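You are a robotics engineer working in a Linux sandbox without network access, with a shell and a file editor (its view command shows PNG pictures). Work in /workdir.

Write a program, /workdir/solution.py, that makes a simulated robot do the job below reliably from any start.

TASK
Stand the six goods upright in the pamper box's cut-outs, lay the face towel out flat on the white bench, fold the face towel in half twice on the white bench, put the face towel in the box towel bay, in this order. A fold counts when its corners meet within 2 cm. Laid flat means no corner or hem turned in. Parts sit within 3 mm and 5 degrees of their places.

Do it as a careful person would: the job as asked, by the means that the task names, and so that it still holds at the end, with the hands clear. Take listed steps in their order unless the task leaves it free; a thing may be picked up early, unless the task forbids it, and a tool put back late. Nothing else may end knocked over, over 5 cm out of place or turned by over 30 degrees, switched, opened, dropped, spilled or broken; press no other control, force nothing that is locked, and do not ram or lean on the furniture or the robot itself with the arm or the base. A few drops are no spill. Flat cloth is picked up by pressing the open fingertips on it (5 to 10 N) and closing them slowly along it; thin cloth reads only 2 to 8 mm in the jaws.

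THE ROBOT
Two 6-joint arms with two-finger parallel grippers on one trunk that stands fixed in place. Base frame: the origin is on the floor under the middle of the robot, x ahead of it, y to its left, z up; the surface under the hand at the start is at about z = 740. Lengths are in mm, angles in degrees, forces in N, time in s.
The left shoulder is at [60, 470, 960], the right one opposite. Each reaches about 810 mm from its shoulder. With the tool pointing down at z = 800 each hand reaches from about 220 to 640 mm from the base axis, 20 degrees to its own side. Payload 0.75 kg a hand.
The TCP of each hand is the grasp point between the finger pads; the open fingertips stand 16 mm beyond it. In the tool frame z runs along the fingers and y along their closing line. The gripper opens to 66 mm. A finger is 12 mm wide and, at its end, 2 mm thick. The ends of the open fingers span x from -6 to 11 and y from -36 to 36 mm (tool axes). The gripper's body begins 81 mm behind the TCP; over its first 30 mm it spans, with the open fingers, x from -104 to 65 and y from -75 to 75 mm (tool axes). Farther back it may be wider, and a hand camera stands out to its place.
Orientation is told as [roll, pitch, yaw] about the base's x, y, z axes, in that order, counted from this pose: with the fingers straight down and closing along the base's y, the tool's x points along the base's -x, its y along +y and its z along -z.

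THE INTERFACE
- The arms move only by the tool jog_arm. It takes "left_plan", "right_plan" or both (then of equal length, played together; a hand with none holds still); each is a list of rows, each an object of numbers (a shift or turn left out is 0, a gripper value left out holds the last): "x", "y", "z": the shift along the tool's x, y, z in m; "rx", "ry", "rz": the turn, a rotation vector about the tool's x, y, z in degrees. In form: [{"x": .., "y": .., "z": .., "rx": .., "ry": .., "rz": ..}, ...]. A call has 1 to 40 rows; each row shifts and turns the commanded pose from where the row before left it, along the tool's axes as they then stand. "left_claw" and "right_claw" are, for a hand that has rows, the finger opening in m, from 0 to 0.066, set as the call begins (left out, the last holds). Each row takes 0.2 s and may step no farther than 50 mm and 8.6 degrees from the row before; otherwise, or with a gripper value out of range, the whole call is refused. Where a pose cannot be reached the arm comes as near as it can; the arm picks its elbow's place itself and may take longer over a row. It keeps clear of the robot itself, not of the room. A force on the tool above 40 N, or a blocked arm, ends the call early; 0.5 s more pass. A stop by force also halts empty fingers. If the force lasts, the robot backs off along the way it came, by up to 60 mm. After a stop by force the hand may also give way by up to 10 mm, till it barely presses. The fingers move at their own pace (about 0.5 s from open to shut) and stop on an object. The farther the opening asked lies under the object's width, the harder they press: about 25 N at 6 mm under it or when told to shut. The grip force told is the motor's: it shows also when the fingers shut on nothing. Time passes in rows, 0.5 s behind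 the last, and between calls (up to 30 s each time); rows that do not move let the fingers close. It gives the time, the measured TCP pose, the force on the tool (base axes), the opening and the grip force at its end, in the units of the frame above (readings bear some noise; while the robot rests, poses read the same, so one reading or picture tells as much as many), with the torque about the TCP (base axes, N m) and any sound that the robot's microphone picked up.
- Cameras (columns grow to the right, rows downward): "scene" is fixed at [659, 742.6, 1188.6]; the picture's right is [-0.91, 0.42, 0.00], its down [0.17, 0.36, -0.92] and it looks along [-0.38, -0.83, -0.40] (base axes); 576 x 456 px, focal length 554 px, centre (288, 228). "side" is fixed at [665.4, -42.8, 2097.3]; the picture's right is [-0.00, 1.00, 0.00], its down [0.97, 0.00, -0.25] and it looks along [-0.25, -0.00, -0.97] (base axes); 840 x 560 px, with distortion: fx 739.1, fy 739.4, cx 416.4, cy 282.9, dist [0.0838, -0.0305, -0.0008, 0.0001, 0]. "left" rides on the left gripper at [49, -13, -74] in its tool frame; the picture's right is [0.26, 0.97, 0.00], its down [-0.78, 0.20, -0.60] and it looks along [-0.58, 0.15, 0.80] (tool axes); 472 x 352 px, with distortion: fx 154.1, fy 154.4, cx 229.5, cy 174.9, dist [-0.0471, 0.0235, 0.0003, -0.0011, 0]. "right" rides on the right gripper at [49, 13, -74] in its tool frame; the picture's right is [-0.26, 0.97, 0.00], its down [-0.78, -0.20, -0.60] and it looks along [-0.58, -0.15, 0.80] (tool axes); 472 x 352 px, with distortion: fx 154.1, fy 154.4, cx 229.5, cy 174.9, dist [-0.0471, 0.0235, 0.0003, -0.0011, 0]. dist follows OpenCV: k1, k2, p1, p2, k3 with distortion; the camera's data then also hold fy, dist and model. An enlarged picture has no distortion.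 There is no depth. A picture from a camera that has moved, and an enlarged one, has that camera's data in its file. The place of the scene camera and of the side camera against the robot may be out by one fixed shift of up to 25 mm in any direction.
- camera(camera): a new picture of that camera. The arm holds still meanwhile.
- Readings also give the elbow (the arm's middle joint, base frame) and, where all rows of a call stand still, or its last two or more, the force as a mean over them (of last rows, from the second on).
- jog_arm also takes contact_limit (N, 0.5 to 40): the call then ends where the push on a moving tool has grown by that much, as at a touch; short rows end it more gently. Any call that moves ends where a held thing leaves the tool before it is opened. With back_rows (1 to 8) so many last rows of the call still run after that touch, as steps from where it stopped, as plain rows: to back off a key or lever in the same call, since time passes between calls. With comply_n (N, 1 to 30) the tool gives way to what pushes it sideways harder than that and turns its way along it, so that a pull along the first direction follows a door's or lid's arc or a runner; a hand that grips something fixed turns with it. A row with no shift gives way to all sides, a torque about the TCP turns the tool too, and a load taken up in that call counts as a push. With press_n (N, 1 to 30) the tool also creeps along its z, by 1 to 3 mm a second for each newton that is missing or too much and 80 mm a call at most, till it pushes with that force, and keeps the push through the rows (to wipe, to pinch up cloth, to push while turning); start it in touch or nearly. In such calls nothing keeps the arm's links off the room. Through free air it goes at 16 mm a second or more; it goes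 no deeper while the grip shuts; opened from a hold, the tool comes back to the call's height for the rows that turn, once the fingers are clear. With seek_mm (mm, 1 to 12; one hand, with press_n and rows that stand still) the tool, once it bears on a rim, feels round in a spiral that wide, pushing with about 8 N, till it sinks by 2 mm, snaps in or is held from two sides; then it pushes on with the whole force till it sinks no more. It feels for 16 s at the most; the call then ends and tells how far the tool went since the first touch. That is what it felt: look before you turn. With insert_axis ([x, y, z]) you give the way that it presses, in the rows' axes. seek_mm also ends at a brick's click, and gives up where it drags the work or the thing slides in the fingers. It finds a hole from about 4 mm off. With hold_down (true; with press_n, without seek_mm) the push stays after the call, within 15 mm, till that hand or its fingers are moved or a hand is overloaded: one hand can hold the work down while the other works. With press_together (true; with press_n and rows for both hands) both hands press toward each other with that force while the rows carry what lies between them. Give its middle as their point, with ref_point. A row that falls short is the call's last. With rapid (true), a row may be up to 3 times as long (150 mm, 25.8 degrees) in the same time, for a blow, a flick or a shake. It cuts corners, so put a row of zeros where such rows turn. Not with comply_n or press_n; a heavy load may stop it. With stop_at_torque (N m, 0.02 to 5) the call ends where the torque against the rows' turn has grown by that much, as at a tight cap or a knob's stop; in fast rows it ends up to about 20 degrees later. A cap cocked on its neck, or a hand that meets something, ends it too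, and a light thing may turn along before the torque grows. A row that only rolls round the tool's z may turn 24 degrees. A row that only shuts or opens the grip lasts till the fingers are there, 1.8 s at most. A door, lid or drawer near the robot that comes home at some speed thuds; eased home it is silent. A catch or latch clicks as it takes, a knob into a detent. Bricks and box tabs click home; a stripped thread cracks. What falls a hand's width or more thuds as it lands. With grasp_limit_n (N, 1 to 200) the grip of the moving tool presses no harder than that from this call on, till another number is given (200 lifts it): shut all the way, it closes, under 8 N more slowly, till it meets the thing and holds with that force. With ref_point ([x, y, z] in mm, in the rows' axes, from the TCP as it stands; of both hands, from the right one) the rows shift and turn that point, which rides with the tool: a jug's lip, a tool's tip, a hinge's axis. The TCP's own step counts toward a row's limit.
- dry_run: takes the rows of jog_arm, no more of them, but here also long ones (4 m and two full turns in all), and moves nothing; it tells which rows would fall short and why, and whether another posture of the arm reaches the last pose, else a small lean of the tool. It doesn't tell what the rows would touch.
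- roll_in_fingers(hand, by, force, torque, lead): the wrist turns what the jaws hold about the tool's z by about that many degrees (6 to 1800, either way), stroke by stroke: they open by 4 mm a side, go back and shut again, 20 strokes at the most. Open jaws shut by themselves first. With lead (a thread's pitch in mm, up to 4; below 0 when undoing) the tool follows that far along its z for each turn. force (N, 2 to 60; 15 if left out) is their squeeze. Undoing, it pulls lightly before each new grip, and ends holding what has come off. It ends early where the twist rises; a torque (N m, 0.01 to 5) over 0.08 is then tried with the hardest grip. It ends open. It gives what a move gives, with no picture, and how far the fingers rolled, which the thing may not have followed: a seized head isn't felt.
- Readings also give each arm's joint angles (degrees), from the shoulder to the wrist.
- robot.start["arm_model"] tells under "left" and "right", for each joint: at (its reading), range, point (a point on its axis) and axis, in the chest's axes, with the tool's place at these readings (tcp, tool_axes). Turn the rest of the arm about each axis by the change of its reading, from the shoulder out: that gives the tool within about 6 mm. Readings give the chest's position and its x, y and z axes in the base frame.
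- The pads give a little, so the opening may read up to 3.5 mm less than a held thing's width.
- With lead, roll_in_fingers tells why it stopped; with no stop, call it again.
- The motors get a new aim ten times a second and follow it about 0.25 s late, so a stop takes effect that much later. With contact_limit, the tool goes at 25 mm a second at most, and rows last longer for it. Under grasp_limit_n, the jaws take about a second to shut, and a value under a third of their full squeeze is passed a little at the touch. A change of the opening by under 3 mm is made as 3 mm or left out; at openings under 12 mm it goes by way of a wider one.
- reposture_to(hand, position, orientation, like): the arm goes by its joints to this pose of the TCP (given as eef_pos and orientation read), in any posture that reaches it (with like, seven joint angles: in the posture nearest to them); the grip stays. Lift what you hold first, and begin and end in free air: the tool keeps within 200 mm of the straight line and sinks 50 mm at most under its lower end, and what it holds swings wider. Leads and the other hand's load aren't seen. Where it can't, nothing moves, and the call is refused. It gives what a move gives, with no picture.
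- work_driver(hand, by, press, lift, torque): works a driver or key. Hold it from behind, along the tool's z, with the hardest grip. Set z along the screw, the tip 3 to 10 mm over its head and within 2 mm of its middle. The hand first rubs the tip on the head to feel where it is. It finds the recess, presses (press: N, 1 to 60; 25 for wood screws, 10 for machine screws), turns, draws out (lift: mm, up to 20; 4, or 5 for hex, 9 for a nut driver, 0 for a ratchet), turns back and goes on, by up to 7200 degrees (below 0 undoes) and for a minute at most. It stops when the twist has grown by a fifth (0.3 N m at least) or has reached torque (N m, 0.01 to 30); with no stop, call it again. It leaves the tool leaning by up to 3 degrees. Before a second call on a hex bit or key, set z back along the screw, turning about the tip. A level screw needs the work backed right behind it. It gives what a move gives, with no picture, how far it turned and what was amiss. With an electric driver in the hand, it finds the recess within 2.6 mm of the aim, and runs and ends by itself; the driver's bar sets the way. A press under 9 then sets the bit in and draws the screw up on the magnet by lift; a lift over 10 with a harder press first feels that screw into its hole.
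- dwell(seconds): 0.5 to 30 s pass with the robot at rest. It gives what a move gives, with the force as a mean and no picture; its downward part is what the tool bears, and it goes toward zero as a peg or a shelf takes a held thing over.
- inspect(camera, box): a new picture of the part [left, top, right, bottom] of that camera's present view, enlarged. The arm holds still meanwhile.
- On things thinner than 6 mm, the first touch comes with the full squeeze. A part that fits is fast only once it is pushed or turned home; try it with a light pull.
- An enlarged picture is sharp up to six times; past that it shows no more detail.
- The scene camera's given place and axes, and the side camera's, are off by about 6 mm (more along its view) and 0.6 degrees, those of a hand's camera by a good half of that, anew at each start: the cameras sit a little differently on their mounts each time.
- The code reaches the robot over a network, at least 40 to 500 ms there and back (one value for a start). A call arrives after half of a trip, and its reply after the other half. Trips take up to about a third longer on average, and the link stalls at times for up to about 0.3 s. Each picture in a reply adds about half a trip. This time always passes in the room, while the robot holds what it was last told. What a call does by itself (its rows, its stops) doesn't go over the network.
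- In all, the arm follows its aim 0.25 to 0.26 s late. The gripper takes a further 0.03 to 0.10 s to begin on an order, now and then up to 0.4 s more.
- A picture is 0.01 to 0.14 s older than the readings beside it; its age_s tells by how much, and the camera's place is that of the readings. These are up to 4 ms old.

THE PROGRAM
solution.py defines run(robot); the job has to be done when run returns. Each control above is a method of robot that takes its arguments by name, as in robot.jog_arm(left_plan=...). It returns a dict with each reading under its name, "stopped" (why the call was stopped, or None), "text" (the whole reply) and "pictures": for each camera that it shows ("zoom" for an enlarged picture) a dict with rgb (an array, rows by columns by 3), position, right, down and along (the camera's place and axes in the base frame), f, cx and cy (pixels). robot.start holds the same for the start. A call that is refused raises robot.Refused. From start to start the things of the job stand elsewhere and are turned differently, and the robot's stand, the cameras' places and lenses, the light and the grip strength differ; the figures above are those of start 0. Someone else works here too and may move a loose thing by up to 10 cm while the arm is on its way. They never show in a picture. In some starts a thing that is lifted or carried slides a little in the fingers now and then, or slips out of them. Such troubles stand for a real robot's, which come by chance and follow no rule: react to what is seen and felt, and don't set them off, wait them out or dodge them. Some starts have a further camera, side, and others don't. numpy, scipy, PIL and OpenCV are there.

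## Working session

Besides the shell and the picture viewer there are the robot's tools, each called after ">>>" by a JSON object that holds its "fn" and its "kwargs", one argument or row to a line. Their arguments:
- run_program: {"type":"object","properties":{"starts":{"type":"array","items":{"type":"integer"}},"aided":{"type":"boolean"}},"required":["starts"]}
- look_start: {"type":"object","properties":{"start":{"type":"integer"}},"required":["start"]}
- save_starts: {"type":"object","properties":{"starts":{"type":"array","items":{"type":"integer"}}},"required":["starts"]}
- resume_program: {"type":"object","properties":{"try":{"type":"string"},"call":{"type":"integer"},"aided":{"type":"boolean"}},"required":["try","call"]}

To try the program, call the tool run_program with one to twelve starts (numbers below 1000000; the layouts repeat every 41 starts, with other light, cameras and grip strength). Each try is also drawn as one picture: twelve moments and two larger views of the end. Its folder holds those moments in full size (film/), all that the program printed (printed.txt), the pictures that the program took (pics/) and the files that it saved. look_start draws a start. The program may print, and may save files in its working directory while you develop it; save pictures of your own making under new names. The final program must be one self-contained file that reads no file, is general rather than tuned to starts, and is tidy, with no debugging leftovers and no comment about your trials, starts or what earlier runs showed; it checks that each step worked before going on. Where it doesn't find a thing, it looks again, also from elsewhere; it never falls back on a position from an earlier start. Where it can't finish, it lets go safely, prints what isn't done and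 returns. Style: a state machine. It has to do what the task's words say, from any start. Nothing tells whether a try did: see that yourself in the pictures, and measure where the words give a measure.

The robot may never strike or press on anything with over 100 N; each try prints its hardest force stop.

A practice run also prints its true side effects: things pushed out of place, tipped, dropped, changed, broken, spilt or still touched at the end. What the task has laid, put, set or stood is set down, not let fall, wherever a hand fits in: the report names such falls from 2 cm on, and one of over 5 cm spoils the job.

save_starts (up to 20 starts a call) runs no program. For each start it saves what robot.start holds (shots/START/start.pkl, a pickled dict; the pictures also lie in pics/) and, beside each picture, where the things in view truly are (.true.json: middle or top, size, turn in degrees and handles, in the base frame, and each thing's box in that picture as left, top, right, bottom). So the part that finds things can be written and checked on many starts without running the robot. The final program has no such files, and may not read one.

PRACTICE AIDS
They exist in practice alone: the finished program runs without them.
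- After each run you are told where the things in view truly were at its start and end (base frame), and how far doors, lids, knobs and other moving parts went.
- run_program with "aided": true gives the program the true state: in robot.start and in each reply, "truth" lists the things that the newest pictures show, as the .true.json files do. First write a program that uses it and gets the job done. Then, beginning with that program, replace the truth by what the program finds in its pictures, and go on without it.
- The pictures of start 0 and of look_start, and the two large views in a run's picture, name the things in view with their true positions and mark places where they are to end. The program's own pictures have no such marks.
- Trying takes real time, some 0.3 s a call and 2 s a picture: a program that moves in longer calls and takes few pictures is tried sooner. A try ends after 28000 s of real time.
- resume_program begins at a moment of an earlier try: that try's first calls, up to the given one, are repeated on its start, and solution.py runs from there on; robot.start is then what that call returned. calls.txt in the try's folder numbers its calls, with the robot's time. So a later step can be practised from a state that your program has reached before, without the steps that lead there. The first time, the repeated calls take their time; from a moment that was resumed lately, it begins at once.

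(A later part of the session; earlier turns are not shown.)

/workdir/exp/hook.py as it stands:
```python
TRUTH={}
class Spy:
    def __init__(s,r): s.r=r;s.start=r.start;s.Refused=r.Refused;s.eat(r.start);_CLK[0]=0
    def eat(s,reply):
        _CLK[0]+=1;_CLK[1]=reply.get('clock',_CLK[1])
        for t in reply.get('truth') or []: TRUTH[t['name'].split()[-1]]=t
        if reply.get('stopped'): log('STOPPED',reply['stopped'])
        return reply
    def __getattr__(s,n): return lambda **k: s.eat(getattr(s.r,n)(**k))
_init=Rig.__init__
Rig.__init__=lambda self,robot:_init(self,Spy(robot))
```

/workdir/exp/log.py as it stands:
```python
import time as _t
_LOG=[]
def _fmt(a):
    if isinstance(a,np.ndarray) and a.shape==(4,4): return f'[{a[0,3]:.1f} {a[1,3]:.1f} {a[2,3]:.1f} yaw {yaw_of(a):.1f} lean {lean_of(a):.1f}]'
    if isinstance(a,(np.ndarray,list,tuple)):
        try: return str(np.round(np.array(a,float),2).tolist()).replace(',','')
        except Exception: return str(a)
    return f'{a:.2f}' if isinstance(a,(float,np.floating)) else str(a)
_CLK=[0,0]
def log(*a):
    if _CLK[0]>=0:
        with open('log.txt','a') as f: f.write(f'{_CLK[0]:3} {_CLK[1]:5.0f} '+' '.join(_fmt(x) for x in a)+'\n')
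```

>>> {"fn": "run_program", "kwargs": {
  "starts": [4]
}}

```text
start 4: the program ran to its end; ended at 39 s after 23 calls; force stops 0; side effects: none; picture: runs/012_start4/film.png
truly, at the start (base frame, mm): pamper box middle [449.0, -92.0, 760.0], turned -83.0 degrees; lip balm middle [232.0, -186.0, 773.0], turned 138.0 degrees; guest soap middle [407.0, -486.0, 764.0], turned -143.0 degrees; salts tube middle [445.0, -289.0, 784.0], turned 47.0 degrees; butter tin middle [658.0, -370.0, 761.0], turned 170.0 degrees; bath oil bottle middle [322.0, -346.0, 781.0], turned 32.0 degrees; beeswax candle middle [435.0, -405.0, 764.0], turned -100.0 degrees; face towel middle [442.0, 225.0, 764.0], its own corners [[518.0, 259.0, 751.0], [459.0, 185.0, 743.0], [515.0, 202.0, 743.0], [343.0, 317.0, 743.0]], 23% lying open; white bench top [540.0, -40.0, 740.0], turned -90.0 degrees; box towel bay top [385.0, -100.0, 744.0], turned -83.0 degrees
truly, at the end (base frame, mm): pamper box middle [449.0, -92.0, 760.0], turned -83.0 degrees; lip balm middle [232.0, -186.0, 773.0], turned 138.0 degrees; guest soap middle [407.0, -486.0, 764.0], turned -143.0 degrees; salts tube middle [445.0, -289.0, 784.0], turned 47.0 degrees; butter tin middle [658.0, -370.0, 761.0], turned 170.0 degrees; bath oil bottle middle [322.0, -346.0, 781.0], turned 32.0 degrees; beeswax candle middle [435.0, -405.0, 764.0], turned -100.0 degrees; face towel middle [442.0, 225.0, 764.0], its own corners [[518.0, 259.0, 751.0], [459.0, 185.0, 743.0], [515.0, 202.0, 743.0], [343.0, 317.0, 743.0]], 23% lying open; white bench top [540.0, -40.0, 740.0], turned -90.0 degrees; box towel bay top [385.0, -100.0, 744.0], turned -83.0 degrees
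trouble the box was not seen often enough
```

```bash
cd /workdir; cat runs/012_start4/log.txt | cut -c1-260 | head -120
```

```text
  0     0 == calibrate
 23    39 TROUBLE the box was not seen often enough
```

```bash
cd /workdir && ls && wc -l src/*.py exp/*.py && cat build.sh && cat src/00_head.py src/10_arm.py
```

```text
build.sh
d1.py
d10.py
d11.py
d12.py
d13.py
d14.py
d2.py
d3.py
d4.py
d5.py
d6.py
d7.py
d8.py
d9.py
dbg
dev.py
exp
fit0.py
kin0.py
kin1.py
lay0.py
lib.py
mont.py
pics
runs
shots
solution.py
src
start0
    8 src/00_head.py
  232 src/10_arm.py
  179 src/20_shapes.py
  123 src/30_view.py
  186 src/40_find.py
   89 src/50_rig.py
   98 src/60_plan.py
  331 src/70_goods.py
    9 src/90_job.py
   83 exp/core0.py
   19 exp/e1.py
   21 exp/e2.py
   28 exp/e3.py
   18 exp/e4.py
   56 exp/e5.py
    6 exp/g1.py
   11 exp/hook.py
   12 exp/log.py
 1509 total
#!/bin/sh
# build.sh final -> tidy solution.py ; build.sh [extra.py ...] -> solution.py with logging
cd /workdir
python3 - "$@" <<'P'
import glob,sys,re
parts=[open(f).read().strip('\n') for f in sorted(glob.glob('src/*.py'))]
s=parts[0]+'\n\n'+'\n\n\n'.join(parts[1:])+'\n'
lg=open('exp/log.py').read()
open('lib.py','w').write(s+lg+'\n_CLK[0]=-1\n')
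if sys.argv[1:]==['final']: s=re.sub(r'(?m)^\s*log\(.*\n','',s) if False else ''.join(l for l in s.splitlines(True) if not l.lstrip().startswith('log('))
else:
    s+='\n\n'+lg+open('exp/hook.py').read()
    for f in sys.argv[1:]: s+='\n\n'+open(f).read()
open('solution.py','w').write(s)
compile(s,'solution.py','exec')
P
from functools import cached_property, lru_cache
from itertools import product

import cv2
import numpy as np
from scipy.optimize import least_squares
from scipy.spatial import ConvexHull
from scipy.spatial.transform import Rotation
# ------------------------------------------------------------------ geometry

UP = np.array([0.0, 0.0, 1.0])


class Trouble(Exception):
    """A step that did not work; the state machine decides how to go on."""


class Stopped(Trouble):
    """A move that the robot ended early."""


def first(entry):
    return entry[0]


def unit(v):
    return np.asarray(v, float) / (np.linalg.norm(v, axis=-1, keepdims=True) + 1e-12)


def wrap(angle, period=360.0):
    return (angle + period / 2) % period - period / 2


def heading(v):
    return float(np.degrees(np.arctan2(v[1], v[0])))


def toward(angle):
    return np.array([np.cos(np.radians(angle)), np.sin(np.radians(angle)), 0.0])


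def at_height(p, z):
    return np.array([p[0], p[1], z], float)


def turn(vector):
    return Rotation.from_rotvec(vector, degrees=True).as_matrix()


def turn_vector(matrix):
    return Rotation.from_matrix(matrix).as_rotvec(degrees=True)


def pose(place=(0, 0, 0), axes=None):
    T = np.eye(4)
    T[:3, 3] = place
    if axes is not None:
        T[:3, :3] = axes
    return T


def about(axis, angle):
    """The pose that is turned about axis 0, 1 or 2."""
    c, s = np.cos(np.radians(angle)), np.sin(np.radians(angle))
    i, j = (axis + 1) % 3, (axis + 2) % 3
    T = np.eye(4)
    T[i, i], T[i, j], T[j, i], T[j, j] = c, -s, s, c
    return T


def inverse(T):
    return pose(-T[:3, :3].T @ T[:3, 3], T[:3, :3].T)


def apply(T, points):
    return np.asarray(points, float) @ T[:3, :3].T + T[:3, 3]


def shifted(T, shift):
    return pose(T[:3, 3] + shift, T[:3, :3])


def nudge(change):
    """The pose made of a shift and a turn vector."""
    return pose(change[:3], turn(change[3:]))


def difference(A, B):
    """The shift and the turn vector that lead from A to B, in the axes of A."""
    change = inverse(A) @ B
    return np.concatenate([change[:3, 3], turn_vector(change[:3, :3])])


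def upright(place, yaw):
    return pose(place) @ about(2, yaw)


def yaw_of(T):
    return heading(T[:2, 0])


def lean_of(T):
    return float(np.degrees(np.arccos(np.clip(T[2, 2], -1, 1))))


def blend(A, B, share):
    part = turn(turn_vector(B[:3, :3] @ A[:3, :3].T) * share)
    return pose(A[:3, 3] + share * (B[:3, 3] - A[:3, 3]), part @ A[:3, :3])


def tool(place, facing, tilt=0.0):
    """A tool pose whose camera looks along `facing`; with tilt the fingers point that way too."""
    return pose(place) @ about(2, facing) @ about(1, 180 - tilt)


# ------------------------------------------------------------------ arms


def told_pose(picture):
    axes = Rotation.from_matrix(np.transpose([picture["right"], picture["down"], picture["along"]]))
    return pose(picture["position"], axes.as_matrix())


class Lens:
    """How points in a camera's frame map to its pixels."""

    def __init__(self, picture):
        self.size = np.array(np.shape(picture["rgb"])[1::-1])
        self.focal = np.array([picture["f"], picture.get("fy", picture["f"])])
        self.centre = np.array([picture["cx"], picture["cy"]])
        self.dist = np.array(picture.get("dist", np.zeros(5)), float)

    def project(self, points):
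        x, y = np.moveaxis(points[..., :2] / np.maximum(points[..., 2:], 1e-3), -1, 0).clip(-9, 9)
        k1, k2, p1, p2, k3 = self.dist
        r2 = np.minimum(x * x + y * y, 4)
        scale = 1 + r2 * (k1 + r2 * (k2 + r2 * k3))
        bent = [x * scale + 2 * p1 * x * y + p2 * (r2 + 2 * x * x), y * scale + p1 * (r2 + 2 * y * y) + 2 * p2 * x * y]
        return np.stack(bent, -1) * self.focal + self.centre

    def rays(self, pixels):
        flat = (np.reshape(pixels, (-1, 1, 2)) - self.centre) / self.focal
        straight = cv2.undistortPoints(flat, np.eye(3), self.dist)[:, 0]
        return unit(np.column_stack([straight, np.ones(len(straight))]))


class Arm:
    """Kinematics and state of one arm.

    The joints are: azimuth, lean of the upper arm, bend of the elbow, roll of the forearm, pitch
    and roll of the wrist. They truly stand `offsets` away from where the motors read them.
    """

    def __init__(self, name, start):
        model = start["arm_model"][name]
        points = np.array(model["point"]) + start["chest position"]
        self.name = name
        self.side = 1 if name == "left" else -1
        self.shoulder = points[1]
        self.upper = np.linalg.norm(points[3] - points[1])
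        self.fore = np.linalg.norm(points[5] - points[3])
        self.hand = np.linalg.norm(np.array(model["tcp"]) - model["point"][5])
        self.offsets = np.zeros(6)
        self.read(start)
        self.camera = self.camera_as_told = inverse(self.reading) @ told_pose(start["pictures"][name])
        self.lens = Lens(start["pictures"][name])
        self.aim = self.reading
        used = [0, 1, 3, 4, 5, 6]
        zero = np.array(model["at"])[used] - self.joints(self.reading)
        zero[[0, 3, 5]] = 0
        self.limits = np.array(model["range"])[used] - zero[:, None]

    def read(self, reply):
        angles = Rotation.from_euler("xyz", reply[self.name + "_orientation"], degrees=True)
        self.reading = pose(reply[self.name + "_eef_pos"], angles.as_matrix()) @ about(1, 180)
        self.force = np.array(reply[self.name + "_contact_force"])
        self.opening = reply[self.name + "_gripper_width"]
        self.angles = reply[self.name + "_joint angles"]

    def forward(self, q):
        elbow = upright(self.shoulder, q[0]) @ about(1, q[1]) @ pose(UP * self.upper)
        wrist = elbow @ about(1, q[2]) @ pose(UP * self.fore)
        return wrist @ about(2, q[3]) @ about(1, q[4]) @ about(2, q[5]) @ pose(UP * self.hand)

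    def wrist(self, T):
        return T[:3, 3] - self.hand * T[:3, 2] - self.shoulder

    def joints(self, T):
        w = self.wrist(T)
        a, b, d = self.upper, self.fore, np.linalg.norm(w)
        bend = np.arccos(np.clip((d * d - a * a - b * b) / (2 * a * b), -1, 1))
        lean = np.arctan2(np.hypot(w[0], w[1]), w[2]) - np.arctan2(b * np.sin(bend), a + b * np.cos(bend))
        R = (about(2, heading(w)) @ about(1, np.degrees(lean + bend)))[:3, :3].T @ T[:3, :3]
        rest = np.arctan2(R[1, 2], R[0, 2]), np.arccos(np.clip(R[2, 2], -1, 1)), np.arctan2(R[2, 1], -R[2, 0])
        return np.array([heading(w), *np.degrees([lean, bend, *rest])])

    def ease(self, T):
        """Degrees by which the pose stays off joint limits, a straight elbow and a straight wrist."""
        q = self.joints(T) - self.offsets
        room = np.minimum(q - self.limits[:, 0], self.limits[:, 1] - q).min()
        beyond = max(0.0, np.linalg.norm(self.wrist(T)) - self.upper - self.fore)
        return min(room - 3, (q[2] - 18) / 2, q[4] - 15, 100 - abs(q[3])) - beyond

    def within_reach(self, T):
        """The pose, drawn toward the shoulder if the elbow would have to be straight."""
        w = self.wrist(T)
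        most = np.sqrt(max((self.upper + self.fore - 6) ** 2 - w[2] ** 2, 1))
        return shifted(T, -toward(heading(w)) * max(0.0, np.hypot(w[0], w[1]) - most))

    def leg(self, A, B):
        """The way from A to B as a function of the share gone; wide turns go the way the joints can."""
        a, b = self.joints(A), self.joints(B)
        if abs(b[5] - a[5]) < 100:
            return lambda share: blend(A, B, share)
        return lambda share: pose(blend(A, B, share)[:3, 3], self.forward(a + share * (b - a))[:3, :3])

    def bearing(self, place):
        return heading(np.asarray(place)[:2] - self.shoulder[:2])

    def distance(self, place):
        return float(np.linalg.norm(np.asarray(place)[:2] - self.shoulder[:2]))

    def truly(self, reading):
        return self.forward(self.joints(reading) + self.offsets)

    def as_read(self, T):
        return self.forward(self.joints(T) - self.offsets)

    @property
    def now(self):
        return self.truly(self.reading)

    @property
    def goal(self):
        return self.truly(self.aim)


def row(before, after):
    values = difference(before, after) / [1000, 1000, 1000, 1, 1, 1]
    return dict(zip(("x", "y", "z", "rx", "ry", "rz"), map(float, values)))
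```

```bash
cd /workdir && cat src/20_shapes.py src/30_view.py
```

```text
# ------------------------------------------------------------------ shapes


def ring(diameter, sides=40):
    return np.array([toward(360 * k / sides)[:2] for k in range(sides)]) * diameter / 2


def oblong(x, y):
    return np.array([[-x, -y], [x, -y], [x, y], [-x, y]]) / 2


def level(outline, z):
    return np.column_stack([outline, np.full(len(outline), z)])


def hull(points):
    return np.unique(ConvexHull(points).equations.round(4), axis=0)


def prism(outline, low, high):
    return hull(np.vstack([level(outline, low), level(outline, high)]))


def edge(a, b, faces=(UP, UP), crease=True, light=0, bevel=0.0, step=3.0):
    """Points on the edge where two faces meet.

    Without `crease` it shows only as an outline. With light = 1 or -1 the picture is brighter or
    darker on the side to which the second face looks.
    """
    a, b = np.array(a, float), np.array(b, float)
    count = max(1, round(np.linalg.norm(b - a) / step))
    points = a + (np.arange(count)[:, None] + 0.5) / count * (b - a)
    rest = [*unit(b - a), *faces[0], *faces[1], crease, light, bevel]
    return np.column_stack([points, np.tile(rest, (count, 1))])


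def side_normals(outline):
    return np.cross(level(unit(np.roll(outline, -1, 0) - outline), 0), UP)


def rim(outline, z, cap=1, side=1, **options):
    corners = level(outline, z)
    ends = zip(corners, np.roll(corners, -1, 0), side_normals(outline))
    return np.vstack([edge(a, b, (cap * UP, side * n), **options) for a, b, n in ends])


def posts(outline, low, high, **options):
    normals = side_normals(outline)
    corners = zip(outline, np.roll(normals, 1, 0), normals)
    return np.vstack([edge([*c, low], [*c, high], (m, n), len(outline) < 9, **options) for c, m, n in corners])


def hidden(points, eye, solids, margin):
    """Which points lie behind one of the convex solids, grown by the margin."""
    found = np.zeros(len(points), bool)
    for planes in solids:
        depth = points @ planes[:, :3].T + planes[:, 3] - margin
        rate = (eye - points) @ planes[:, :3].T
        cross = -depth / np.where(abs(rate) < 1e-9, 1e-9, rate)
        enter = np.where(rate <= -1e-9, cross, 0).max(1).clip(0)
        leave = np.where(rate > -1e-9, cross, 1).min(1)
        found |= enter < leave
    return found


class Shape:
    """A thing as convex solids that hide and edges that show."""

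    def __init__(self, solids, edges):
        self.solids = solids
        self.edges = np.vstack(edges)

    def seen_from(self, eye):
        """The visible edge points, their directions and the directions to their brighter side."""
        points, along, first, second = np.split(self.edges[:, :12], 4, 1)
        crease, light, bevel = np.split(self.edges[:, 12:], 3, 1)
        ray = eye - points
        front = [(ray * face).sum(1) > 0 for face in (first, second)]
        outline = front[0] != front[1]
        across = unit(np.cross(along, ray))
        across *= np.sign((across * (first + second)).sum(1, keepdims=True))
        core = (first + second) / (1 + (first * second).sum(1, keepdims=True))
        points = points + bevel * (np.where(outline[:, None], across, unit(first + second)) - core)
        shown = outline | (front[0] & (crease[:, 0] > 0))
        shown[shown] = ~hidden(points[shown], eye, self.solids, -0.8)
        return points[shown], along[shown], (light * second)[shown]


class Moved(Shape):
    """A shape as told in another frame."""

    def __init__(self, shape, offset):
        self.shape, self.offset = shape, offset

    def seen_from(self, eye):
        points, along, light = self.shape.seen_from(apply(inverse(self.offset), eye))
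        return apply(self.offset, points), along @ self.offset[:3, :3].T, light @ self.offset[:3, :3].T


@lru_cache(maxsize=None)
def fingers(opening):
    """Both fingers in the tool's frame."""
    body = np.array([[8.3, 0, 16], [-1.4, 0, 16], [8.3, 2.1, 16], [-1.4, 2.1, 16],
                     [20, 0, -45], [-24, 0, -45], [28, 36, -45], [-24, 30, -45],
                     [24, 0, -80], [-40, 0, -80], [36, 60, -80], [-40, 60, -80]])
    lines = np.array([[[7.8, 0, 16], [-0.9, 0, 16], [0, -1, 0]],
                      [[-1.8, 0.1, 15], [-14.5, 3.7, -20], [0, -1, 0]],
                      [[8.5, 2.55, 15], [13.3, 13.4, -9], [1, 0, 0]]])
    solids, edges = [], []
    for mirror in ([1, 1, 1], [1, -1, 1]):
        aside = [0, opening / 2, 0]
        solids.append(hull((body + aside) * mirror))
        for a, b, out in lines:
            edges.append(edge((a + aside) * mirror, (b + aside) * mirror, (-UP, out * mirror), light=1, step=1))
    return Shape(solids, edges)


class Good(Shape):
    """A good as a stack of (outline, foot, top) parts; its frame lies in the middle of its foot.

    `period` is the turn after which it looks the same (0 if round), `grip` the height at which it
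    is held and `tint` the span of its redness and blueness with the height of that colour.
    """

    def __init__(self, name, parts, bevel, period, place, grip, tint, marks=()):
        edges = [rim(ring(diameter), z, light=-1, step=2) for diameter, z in marks]
        for outline, low, high in parts:
            edges += [rim(outline, low, cap=-1, crease=low > 0, bevel=bevel * (low == 0), step=2),
                      rim(outline, high, bevel=bevel, step=2),
                      posts(outline, low, high, bevel=bevel * (len(outline) < 9), step=2)]
        super().__init__([prism(*part) for part in parts], edges)
        self.name, self.period, self.grip, self.tint = name, period, grip, tint
        self.outline = parts[0][0]
        self.height = parts[-1][2]
        self.radius = float(np.linalg.norm(self.outline, axis=1).max())
        self.seat = pose([*place, HOLE_FLOOR])

    def width(self, facing):
        return float(np.ptp(self.outline @ toward(facing + 90)[:2]))

    def alike(self, T):
        return [T @ about(2, angle) for angle in range(0, 360, self.period or 15)]


BENCH = 740.0
WALL_TOP, INSERT_TOP, HOLE_FLOOR, BAY_FLOOR = 38.4, 31.0, 9.0, 4.0
BAY_MIDDLE = np.array([0.0, -65.0, BAY_FLOOR])
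GOODS = [
    Good("butter tin", [(ring(50), 0, 42)], 2.3, 0, (-61, 127.1), 35, None, marks=[(42, 42)]),
    Good("beeswax candle", [(ring(50.8, 6), 0, 48)], 1.5, 60, (61, 127.1), 38, (0.08, 0.4, -3, -0.65, 42)),
    Good("guest soap", [(oblong(58, 24), 0, 48)], 1.1, 180, (-2, 65.1), 37, (0.06, 0.28, 0.14, 0.5, 36)),
    Good("lip balm", [(ring(19), 0, 48), (ring(19), 48, 66)], 1.0, 0, (-66, 65.1), 50, (0.34, 2, -0.12, 0.4, 24)),
    Good("bath oil bottle", [(oblong(32, 32), 0, 62), (ring(21), 62, 82)], 1.3, 90, (1, 127.1), 52,
         (-1, -0.05, 0.15, 1, 50)),
    Good("salts tube", [(ring(28), 0, 76), (ring(23), 76, 88)], 1.0, 0, (65, 65.1), 62, (0.14, 0.36, -0.42, -0.07, 60)),
]


def box_shape():
    """The box, with its frame under its middle and the insert toward +y."""
    outer, inner = oblong(200.3, 330), oblong(191.8, 321.6)
    insert = oblong(191.8, 129.8) + [0, 95.9]
    solids = [prism(oblong(3.5, 330) + [x, 0], 1, WALL_TOP - 1) for x in (-98, 98)]
    solids += [prism(oblong(200, 3.5) + [0, y], 1, WALL_TOP - 1) for y in (-163, 163)]
    solids.append(prism(insert, 0, INSERT_TOP))
    wall = dict(crease=False, light=1, bevel=1.2, step=5)
    inside = rim(inner, WALL_TOP, side=-1, **wall)
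    edges = [rim(outer, WALL_TOP, **wall), rim(outer, 0, cap=-1, **wall), inside[inside[:, 1] > 45],
             rim(insert, BAY_FLOOR, cap=-1, crease=False, light=-1, step=4)[:48],
             rim(insert, INSERT_TOP, crease=False, light=-1, step=4)[:48],
             rim(insert, INSERT_TOP, light=-1, step=4)[48:]]
    for good in GOODS:
        hole = good.outline * (1 + 0.65 / abs(good.outline).max(0)) + good.seat[:2, 3]
        edges.append(rim(hole, INSERT_TOP, side=-1, light=-1))
    return Shape(solids, edges)


BOX = box_shape()

# ------------------------------------------------------------------ pictures


def sample(image, pixels):
    """The image at pixel positions, counted from its corner."""
    flat = (np.reshape(pixels, (-1, 2)) - 0.5).astype(np.float32)
    rows = -(-len(flat) // 1000)
    table = np.resize(flat, (rows, 1000, 2))
    values = cv2.remap(image, table, None, cv2.INTER_LINEAR, borderMode=cv2.BORDER_REPLICATE)
    return values.reshape(rows * 1000, -1)[:len(flat)].reshape(np.shape(pixels)[:-1] + image.shape[2:])


class View:
    """One picture of a hand camera."""

    def __init__(self, picture, arm):
        self.arm, self.reading, self.opening = arm, arm.reading, arm.opening
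        self.rgb = np.asarray(picture["rgb"])
        self.lens = Lens(picture)
        self.smooth = cv2.GaussianBlur(self.rgb.astype(np.float32), (0, 0), 0.6)
        white = cv2.GaussianBlur(cv2.dilate(self.smooth.max(2), np.ones((25, 25))), (0, 0), 10) + 20
        red, green, blue = cv2.split(self.smooth / white[..., None])
        self.tones = cv2.merge([(red + green + blue) / 3, 1.5 * (red - green), 1.5 * (blue - green)])
        self.locate()

    def locate(self):
        self.hand = self.arm.truly(self.reading)
        self.eye = self.hand @ self.arm.camera

    def project(self, points):
        return self.lens.project((np.asarray(points, float) - self.eye[:3, 3]) @ self.eye[:3, :3])

    def ground(self, pixels, z):
        rays = self.lens.rays(pixels) @ self.eye[:3, :3].T
        return self.eye[:3, 3] + rays * (z - self.eye[2, 3]) / np.minimum(rays[:, 2:], -0.02)

    def inside(self, pixels, border=2):
        return ((pixels > border) & (pixels < self.lens.size - border)).all(-1)

    def unhidden(self, points, others=(), margin=1.5):
        """Which points are in the picture and behind neither the fingers nor the other (shape, pose)s."""
        free = self.inside(self.project(points))
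        for shape, T in [(fingers(self.opening), self.hand), *others]:
            back = inverse(T)
            free[free] = ~hidden(apply(back, points[free]), apply(back, self.eye[:3, 3]), shape.solids, margin)
        return free

    @cached_property
    def colours(self):
        """Logarithmic brightness, redness and blueness of each pixel against the bench's white."""
        grid = np.stack(np.meshgrid(*[np.linspace(3, n - 3, 40) for n in self.lens.size]), -1).reshape(-1, 2)
        spots = self.ground(grid, BENCH)
        on_bench = (abs(spots[:, 0] - 560) < 280) & (abs(spots[:, 1]) < 600)
        logs = np.log(self.smooth + 8)
        red, green, blue = cv2.split(logs)
        colours = cv2.merge([logs.max(2), red - green, blue - green])
        found = sample(colours, grid[on_bench] if on_bench.sum() > 50 else grid)
        found = found[(found[:, 0] > np.percentile(found[:, 0], 90) - 0.5) & (abs(found[:, 1] - 0.03) < 0.25)]
        return colours - (np.median(found, 0) if len(found) else np.float32([5.2, 0, 0]))

    def edges(self, shape, T, others=()):
        """The shape's edge points that should show: own points, pixels, normals in the picture, light."""
        points, along, light = shape.seen_from(apply(inverse(T), self.eye[:3, 3]))
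        world = apply(T, points)
        pixels = self.project(world)
        keep = self.inside(pixels) if others is None else self.unhidden(world, others)
        normals = unit(self.project(apply(T, points + 0.1 * along)) - pixels)[:, ::-1] * [1, -1]
        light = np.sign(((self.project(apply(T, points + 0.1 * light)) - pixels) * normals).sum(1).round(9))
        return points[keep], pixels[keep], normals[keep], light[keep]

    def contrast(self, pixels, normals, light, gap=1.0):
        """How clearly the picture changes across these pixels."""
        step = sample(self.tones, pixels + gap * normals) - sample(self.tones, pixels - gap * normals)
        return np.where(light == 0, np.linalg.norm(step, axis=-1), np.maximum(step[..., 0] * light, 0))

    def nearest_edges(self, pixels, normals, light, window):
        """For each pixel the clearest near edge along its normal, and how much to trust it."""
        steps = np.arange(-window - 0.5, window + 0.6, 0.5)
        lines = pixels[:, None] + steps[:, None] * normals[:, None]
        strength = self.contrast(lines, normals[:, None], light[:, None]) * self.inside(lines, 1)
        before, here, after = strength[:, :-2], strength[:, 1:-1], strength[:, 2:]
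        merit = (here >= before) * (here > after) * here / (here + 0.1) * np.exp(-(steps[1:-1] / window) ** 2)
        best = np.arange(len(pixels)), merit.argmax(1)
        before, here, after = before[best], here[best], after[best]
        fine = (0.25 * (after - before) / np.maximum(2 * here - before - after, 1e-6)).clip(-0.25, 0.25)
        trust = np.clip((here - 0.02) / 0.04, 0, 1) * (merit[best] > 0)
        return pixels + (steps[1:-1][best[1]] + fine)[:, None] * normals, trust


def fit(shape, start, views, spread, windows=(8, 5, 3, 2), others=()):
    """Move a shape until its edges lie on those in the views.

    `spread` tells how far it may stray from `start` in each of its six freedoms. Gives the pose,
    the share of its edge points that were met, and their number.
    """
    spread = np.array(spread, float)
    free = np.flatnonzero(spread)
    change = np.zeros(6)
    for window in windows:
        matches = []
        for view in views:
            points, pixels, normals, light = view.edges(shape, start @ nudge(change), others)
            if len(points):
                matches.append((view, points, normals, *view.nearest_edges(pixels, normals, light, window)))
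        if not matches:
            return start, 0.0, 0
        trust = np.concatenate([match[4] for match in matches])

        def misses(change):
            T = start @ nudge(change)
            return np.concatenate([((v.project(apply(T, p)) - found) * n).sum(1) for v, p, n, found, _ in matches])

        miss = misses(change)
        slopes = np.transpose([(misses(change + 0.01 * np.eye(6)[k]) - miss) / 0.01 for k in free])
        move = np.zeros(len(free))
        for scale in np.array([0.6, 0.4, 0.3, 0.2, 0.2, 0.2]) * window:
            weight = trust / (1 + ((miss + slopes @ move) / scale) ** 2) / (0.5 * window) ** 2
            firm = (slopes.T * weight) @ slopes + np.diag(spread[free] ** -2)
            move = -np.linalg.solve(firm, slopes.T @ (weight * miss) + change[free] / spread[free] ** 2)
        change[free] += move
    met = trust * (abs(misses(change)) < 0.8)
    return start @ nudge(change), float(met.mean()), int(met.sum())
```

```bash
cd /workdir && cat src/40_find.py src/50_rig.py
```

```text
# ------------------------------------------------------------------ finding the box and the goods

ON_BENCH = (1, 1, 0, 0, 0, 1)


class Chart:
    """A grid over part of the bench, with x down its rows and y along its columns."""

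    def __init__(self, low, high, cell):
        self.low, self.cell = np.array(low, float), cell
        axes = [np.arange(a, b, cell) for a, b in zip(low, high)]
        self.spots = np.stack(np.meshgrid(*axes, indexing="ij"), -1)

    def paint(self, view, image, z, others=()):
        """The image as it would lie at height z, and the cells that the view shows."""
        points = level(self.spots.reshape(-1, 2), z)
        shown = view.unhidden(points, others) & (unit(points - view.eye[:3, 3])[:, 2] < -0.4)
        return sample(image, view.project(points).reshape(self.spots.shape)), shown.reshape(self.spots.shape[:2])


def fit_camera(arm, views):
    """Find how the hand camera sits on its mount, from the fingers in its pictures."""
    mount = difference(arm.camera_as_told, arm.camera)
    for window in (14, 8, 4, 2, 2):
        matches = []
        for view in views:
            points, pixels, normals, light = view.edges(fingers(view.opening), view.hand, None)
            matches.append((view, points, normals, *view.nearest_edges(pixels, normals, light, window)))

        def misses(mount):
            arm.camera = arm.camera_as_told @ nudge(mount)
            for view in views:
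                view.locate()
            found = [((v.project(apply(v.hand, p)) - at) * n).sum(1) * trust for v, p, n, at, trust in matches]
            return np.concatenate([np.concatenate(found) / len(views), mount / [3, 3, 6, 0.3, 0.3, 0.3]])

        mount = least_squares(misses, mount, loss="cauchy", f_scale=window / 6).x
        misses(mount)
    return np.median([fit(fingers(v.opening), v.hand, [v], [1e-3] * 6, (2,), None)[1] for v in views])


def box_guesses(views, count=4):
    """Likely poses of the box, from where the bench is green and where it is cream."""
    chart = Chart((100, -750), (950, 750), 6)
    green, cream, seen = np.zeros((3, *chart.spots.shape[:2]), np.float32)
    for view in views:
        colours, shown = chart.paint(view, view.colours, BENCH + 25)
        bright, red, blue = cv2.split(colours)
        green += shown * (red < -0.04) * (blue < 0.05) * ((bright < -0.6) | (red < -0.3))
        cream += shown * (bright > -0.6) * (blue < -0.07) * (abs(red) < 0.2)
        seen += shown
    green, cream = green / np.maximum(seen, 1), cream / np.maximum(seen, 1)
    plain = (seen > 0) - green
    spots = level(Chart((-210, -210), (211, 211), 6).spots.reshape(-1, 2), 0)
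    scores = []
    for yaw in range(0, 360, 6):
        x, y, _ = apply(about(2, -yaw), spots).T.reshape(3, 71, 71)
        box = (abs(x) < 100) & (abs(y) < 165)
        bay, insert = box & (y < 33), (abs(x) < 90) & (abs(y - 97) < 56)
        around = (abs(x) < 125) & (abs(y) < 190) & ~box
        parts = (green, 1.0 * bay - insert - around + 2.0 * (box & ~bay & ~insert)), (plain, -1.0 * bay), (cream, insert)
        scores.append(sum(cv2.filter2D(a, -1, np.float32(k), borderType=cv2.BORDER_CONSTANT) for a, k in parts))
    scores, guesses = np.array(scores), []
    for _ in range(count):
        k, i, j = np.unravel_index(scores.argmax(), scores.shape)
        if scores[k, i, j] > 150:
            guesses.append(upright([*chart.spots[i, j], BENCH], 6 * k))
        scores[np.arange(k - 3, k + 4) % 60, max(i - 8, 0):i + 9, max(j - 8, 0):j + 9] = 0
    return guesses


def sight_box(view, guess, doubt, others=()):
    """The box's pose as one view has it when the arm's readings may be `doubt` degrees off, or None."""
    best = (None, 0.0, 0)
    tilts = [(0, 0)] + [(a, b) for a in (-doubt, doubt) for b in (-doubt, doubt)] * (doubt > 1.5)
    for pitch, yaw in tilts:
        start = view.eye @ nudge([0, 0, 0, pitch, yaw, 0]) @ inverse(view.eye) @ guess
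        found = fit(BOX, start, [view], np.array([8, 8, 6, 1.5, 1.5, 2]) * doubt, (16, 12, 8, 5, 3, 2, 2), others)
        best = max(best, found, key=lambda result: result[1] * result[2])
        if best[1] > 0.8:
            break
    return best[0] if best[1] > 0.62 and best[2] > 110 else None


def fit_joints(sightings, box):
    """Find the joints' offsets and the box's pose from (view, box in the camera's frame) pairs."""
    arms = list({view.arm.name: view.arm for view, _ in sightings}.values())
    insert = pose([0, 80, INSERT_TOP])
    spread = np.array([0.5, 0.5, 0.8, 0.2, 0.2, 0.12])

    def misses(x):
        for arm, offsets in zip(arms, x[3:].reshape(-1, 6)):
            arm.offsets = offsets.copy()
        for view, _ in sightings:
            view.locate()
        true = upright([x[0], x[1], BENCH], x[2]) @ insert
        found = [difference(true, view.eye @ seen @ insert) / spread for view, seen in sightings]
        return np.concatenate([*found, x[3:] / 2.5])

    x = np.concatenate([box[:2, 3], [yaw_of(box)], *[arm.offsets for arm in arms]])
    x = least_squares(misses, x, loss="soft_l1").x
    return upright([x[0], x[1], BENCH], x[2]), misses(x)[:6 * len(sightings)].reshape(-1, 6)


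def best_of(shape, poses, views, others=()):
    """Of poses that differ only by a shift, the one whose edges show best, and its merit."""
    merit, count = np.zeros(len(poses)), 8
    for view in views:
        points, pixels, normals, light = view.edges(shape, poses[0], others)
        if len(points):
            pick = slice(None, None, len(points) // 80 + 1)
            moved = view.project(apply(poses[0], points[pick]) + (poses[:, None, :3, 3] - poses[0, :3, 3]))
            across = view.contrast(moved, normals[pick], light[pick], 1.5)
            along = view.contrast(moved, normals[pick, ::-1] * [1, -1], 0, 1.5)
            clear = np.maximum(across - along, 0)
            merit += (clear / (clear + 0.08) * view.inside(moved)).sum(1)
            count += moved.shape[1]
    return poses[merit.argmax()], merit.max() / count


def settle(good, guesses, views, reach, others=()):
    """Fit a good that rests on the bench within `reach` of one of the guesses. Gives pose and share met."""
    steps = np.linspace(-reach, reach, 13)
    shifts = sorted(([x, y, 0] for x in steps for y in steps), key=np.linalg.norm)
    tried = [best_of(good, np.array([shifted(T, s) for s in shifts]), views, others) for T in guesses]
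    best = (guesses[0], 0.0, 0)
    for T, _ in sorted(tried, key=lambda entry: -entry[1])[:3]:
        flat = upright(T[:3, 3], 0)
        moved = Moved(good, inverse(flat) @ T)
        found, share, count = fit(moved, flat, views, [5, 5, 0, 0, 0, 6 * bool(good.period or lean_of(T) > 45)],
                                  (5, 3, 2, 2), others)
        best = max(best, (found @ moved.offset, share, count), key=lambda result: result[1])
    return best[0], best[1] * (best[2] > 25)


def good_mask(good, view):
    """Where the picture has the good's colour or, on the tin, the print of its lid."""
    bright, red, blue = cv2.split(view.colours)
    if good.tint:
        return np.float32((red > good.tint[0]) & (red < good.tint[1]) & (blue > good.tint[2]) & (blue < good.tint[3]))
    size = 2 * int(view.lens.focal[0] / 55) + 1
    paper = cv2.morphologyEx(bright, cv2.MORPH_CLOSE, np.ones((size, size)))
    return np.float32((paper - bright > 0.15) & (paper > -0.45) & (abs(red) < 0.09) & (abs(blue) < 0.09))


def lying_poses(good, middle):
    """The ways in which a good may lie on its side with its middle over a point."""
    sides = (90, 0) if good.period == 180 else (90,)
    for side in sides:
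        centre = at_height(middle, BENCH + good.width(side - 90) / 2)
        for yaw in range(0, 360, 12):
            yield upright(centre, yaw) @ about(1, 90) @ about(2, -side) @ pose([0, 0, -good.height / 2])


def find_good(good, views, box, others):
    """The pose of a good anywhere on the bench outside the box, or None."""
    chart = Chart((140, -760), (950, 760), 4)
    height = good.tint[4] if good.tint else good.height
    votes, seen = np.zeros((2, *chart.spots.shape[:2]), np.float32)
    for view in views:
        mask, shown = chart.paint(view, good_mask(good, view), BENCH + height)
        votes += mask * shown
        seen += shown
    local = apply(inverse(box), level(chart.spots.reshape(-1, 2), 0)).reshape(*seen.shape, 3)
    votes *= (abs(local[..., 0]) > 104) | (abs(local[..., 1]) > 169)
    votes /= np.maximum(seen, 1)
    around = cv2.blur(votes, (21, 21)) * 441 - cv2.blur(votes, (13, 13)) * 169
    votes = cv2.GaussianBlur(votes, (0, 0), min(good.radius, 20) / 8) - (0 if good.tint else around / 60)
    best = (None, 0.45 if good.tint else 0.3)
    for _ in range(3):
        peak = np.unravel_index(votes.argmax(), votes.shape)
        if votes[peak] < 0.06 or best[1] > 0.6:
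            break
        middle = at_height(chart.spots[peak], BENCH)
        votes[np.linalg.norm(chart.spots - middle[:2], axis=-1) < 35] = 0
        showing = [view for view in views if view.unhidden(middle[None] + UP * height, margin=4)[0]]
        showing = sorted(showing, key=lambda view: np.linalg.norm(view.eye[:3, 3] - middle) / view.lens.focal[0])[:3]
        found = settle(good, [upright(middle, yaw) for yaw in range(0, good.period or 1, 10)], showing, 18, others)
        if good.tint and found[1] < 0.7:
            lying, share = settle(good, list(lying_poses(good, middle)), showing, 18, others)
            found = max(found, (lying, share - 0.08), key=lambda result: result[1])
        best = max(best, found, key=lambda result: result[1])
        if not good.tint and best[0] is not None:
            break
    return best[0]

# ------------------------------------------------------------------ moving and looking


class Rig:
    """The robot's controls, in true poses."""

    def __init__(self, robot):
        self.robot = robot
        self.left, self.right = self.arms = [Arm(name, robot.start) for name in ("left", "right")]

    def take(self, reply):
        for arm in self.arms:
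            arm.read(reply)
        return reply

    def play(self, paths, claws=None, **options):
        """Send {arm: poses as read}; gives the last reply."""
        longest = max(map(len, paths.values()))
        for first in range(0, longest, 40):
            call = {arm.name + "_claw": float(np.clip(width, 0, 66)) / 1000 for arm, width in (claws or {}).items()}
            for arm, path in paths.items():
                part = (path + path[-1:] * longest)[first:min(first + 40, longest)]
                call[arm.name + "_plan"] = [row(*pair) for pair in zip([arm.aim] + part, part)]
                arm.aim = part[-1]
            reply = self.take(self.robot.jog_arm(**call, **options))
            if reply["stopped"]:
                for arm in paths:
                    arm.aim = arm.reading
                raise Stopped(reply["stopped"])
        return reply

    def move(self, routes, speed=45.0, claws=None, **options):
        """Take each arm of {arm: true poses} along straight lines through its poses, leg by leg together."""
        paths = {arm: [arm.aim] for arm in routes}
        for leg in range(max(map(len, routes.values()))):
            ends = {arm: arm.as_read(arm.within_reach(route[min(leg, len(route) - 1)])) for arm, route in routes.items()}
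            legs = {arm: arm.leg(paths[arm][-1], end) for arm, end in ends.items()}
            count = max(rows_for(between, speed) for between in legs.values())
            steps = np.arange(1, count + 1) / count
            for arm, between in legs.items():
                paths[arm] += [between(s) for s in steps - 0.08 * np.sin(2 * np.pi * steps)]
        return self.play({arm: path[1:] for arm, path in paths.items()}, claws, **options)

    def travel(self, targets, height, speed=45.0, claws=None):
        """Go to {arm: true pose}, and sideways only at this height or above it."""
        routes = {}
        for arm, T in targets.items():
            ends = [shifted(end, UP * max(0.0, height - end[2, 3])) for end in (arm.goal, T)]
            routes[arm] = [*ends, T]
        self.move(routes, speed, claws)

    def grip(self, claws, **options):
        self.play({arm: [arm.aim] * 3 for arm in claws}, claws, **options)

    def correct(self, targets, tolerance, tries=3, point=(0, 0, 0)):
        """Work off what the soft joints leave between {arm: true pose} and where a point of the tool is."""
        for _ in range(tries):
            paths = {}
            for arm, T in targets.items():
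                if np.linalg.norm(apply(T, point) - apply(arm.now, point)) > tolerance:
                    lack = (arm.joints(arm.as_read(T)) - arm.joints(arm.reading)).clip(-2.5, 2.5)
                    aim = arm.within_reach(arm.forward(arm.joints(arm.aim) + lack))
                    paths[arm] = [blend(arm.aim, aim, 0.5), aim]
            if not paths:
                return
            self.play(paths)

    def look(self, arm, at=None):
        """A picture of the hand's camera, enlarged round the points `at` if given."""
        if at is None:
            picture = self.robot.camera(camera=arm.name)["pictures"][arm.name]
        else:
            pixels = arm.lens.project(apply(inverse(arm.now @ arm.camera), at))
            size = arm.lens.size
            half = size * np.clip((np.ptp(pixels, axis=0) / size).max(), 0.2, 1) / 2
            middle = np.clip((pixels.min(0) + pixels.max(0)) / 2, half, size - half)
            box = [int(round(edge)) for edge in (*(middle - half), *(middle + half))]
            picture = self.robot.inspect(camera=arm.name, box=box)["pictures"]["zoom"]
        arm.reading = told_pose(picture) @ inverse(arm.camera_as_told)
        return View(picture, arm)


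def rows_for(between, speed):
    """How many rows a leg needs at this many mm a row."""
    marks = [between(s) for s in np.linspace(0, 1, 7)]
    steps = np.array([difference(*pair) for pair in zip(marks, marks[1:])])
    longest = max(np.linalg.norm(steps[:, :3], axis=1).max() / speed, np.linalg.norm(steps[:, 3:], axis=1).max() / 7.5)
    return int(np.ceil(longest * 6 * 1.55 - 0.01))
```

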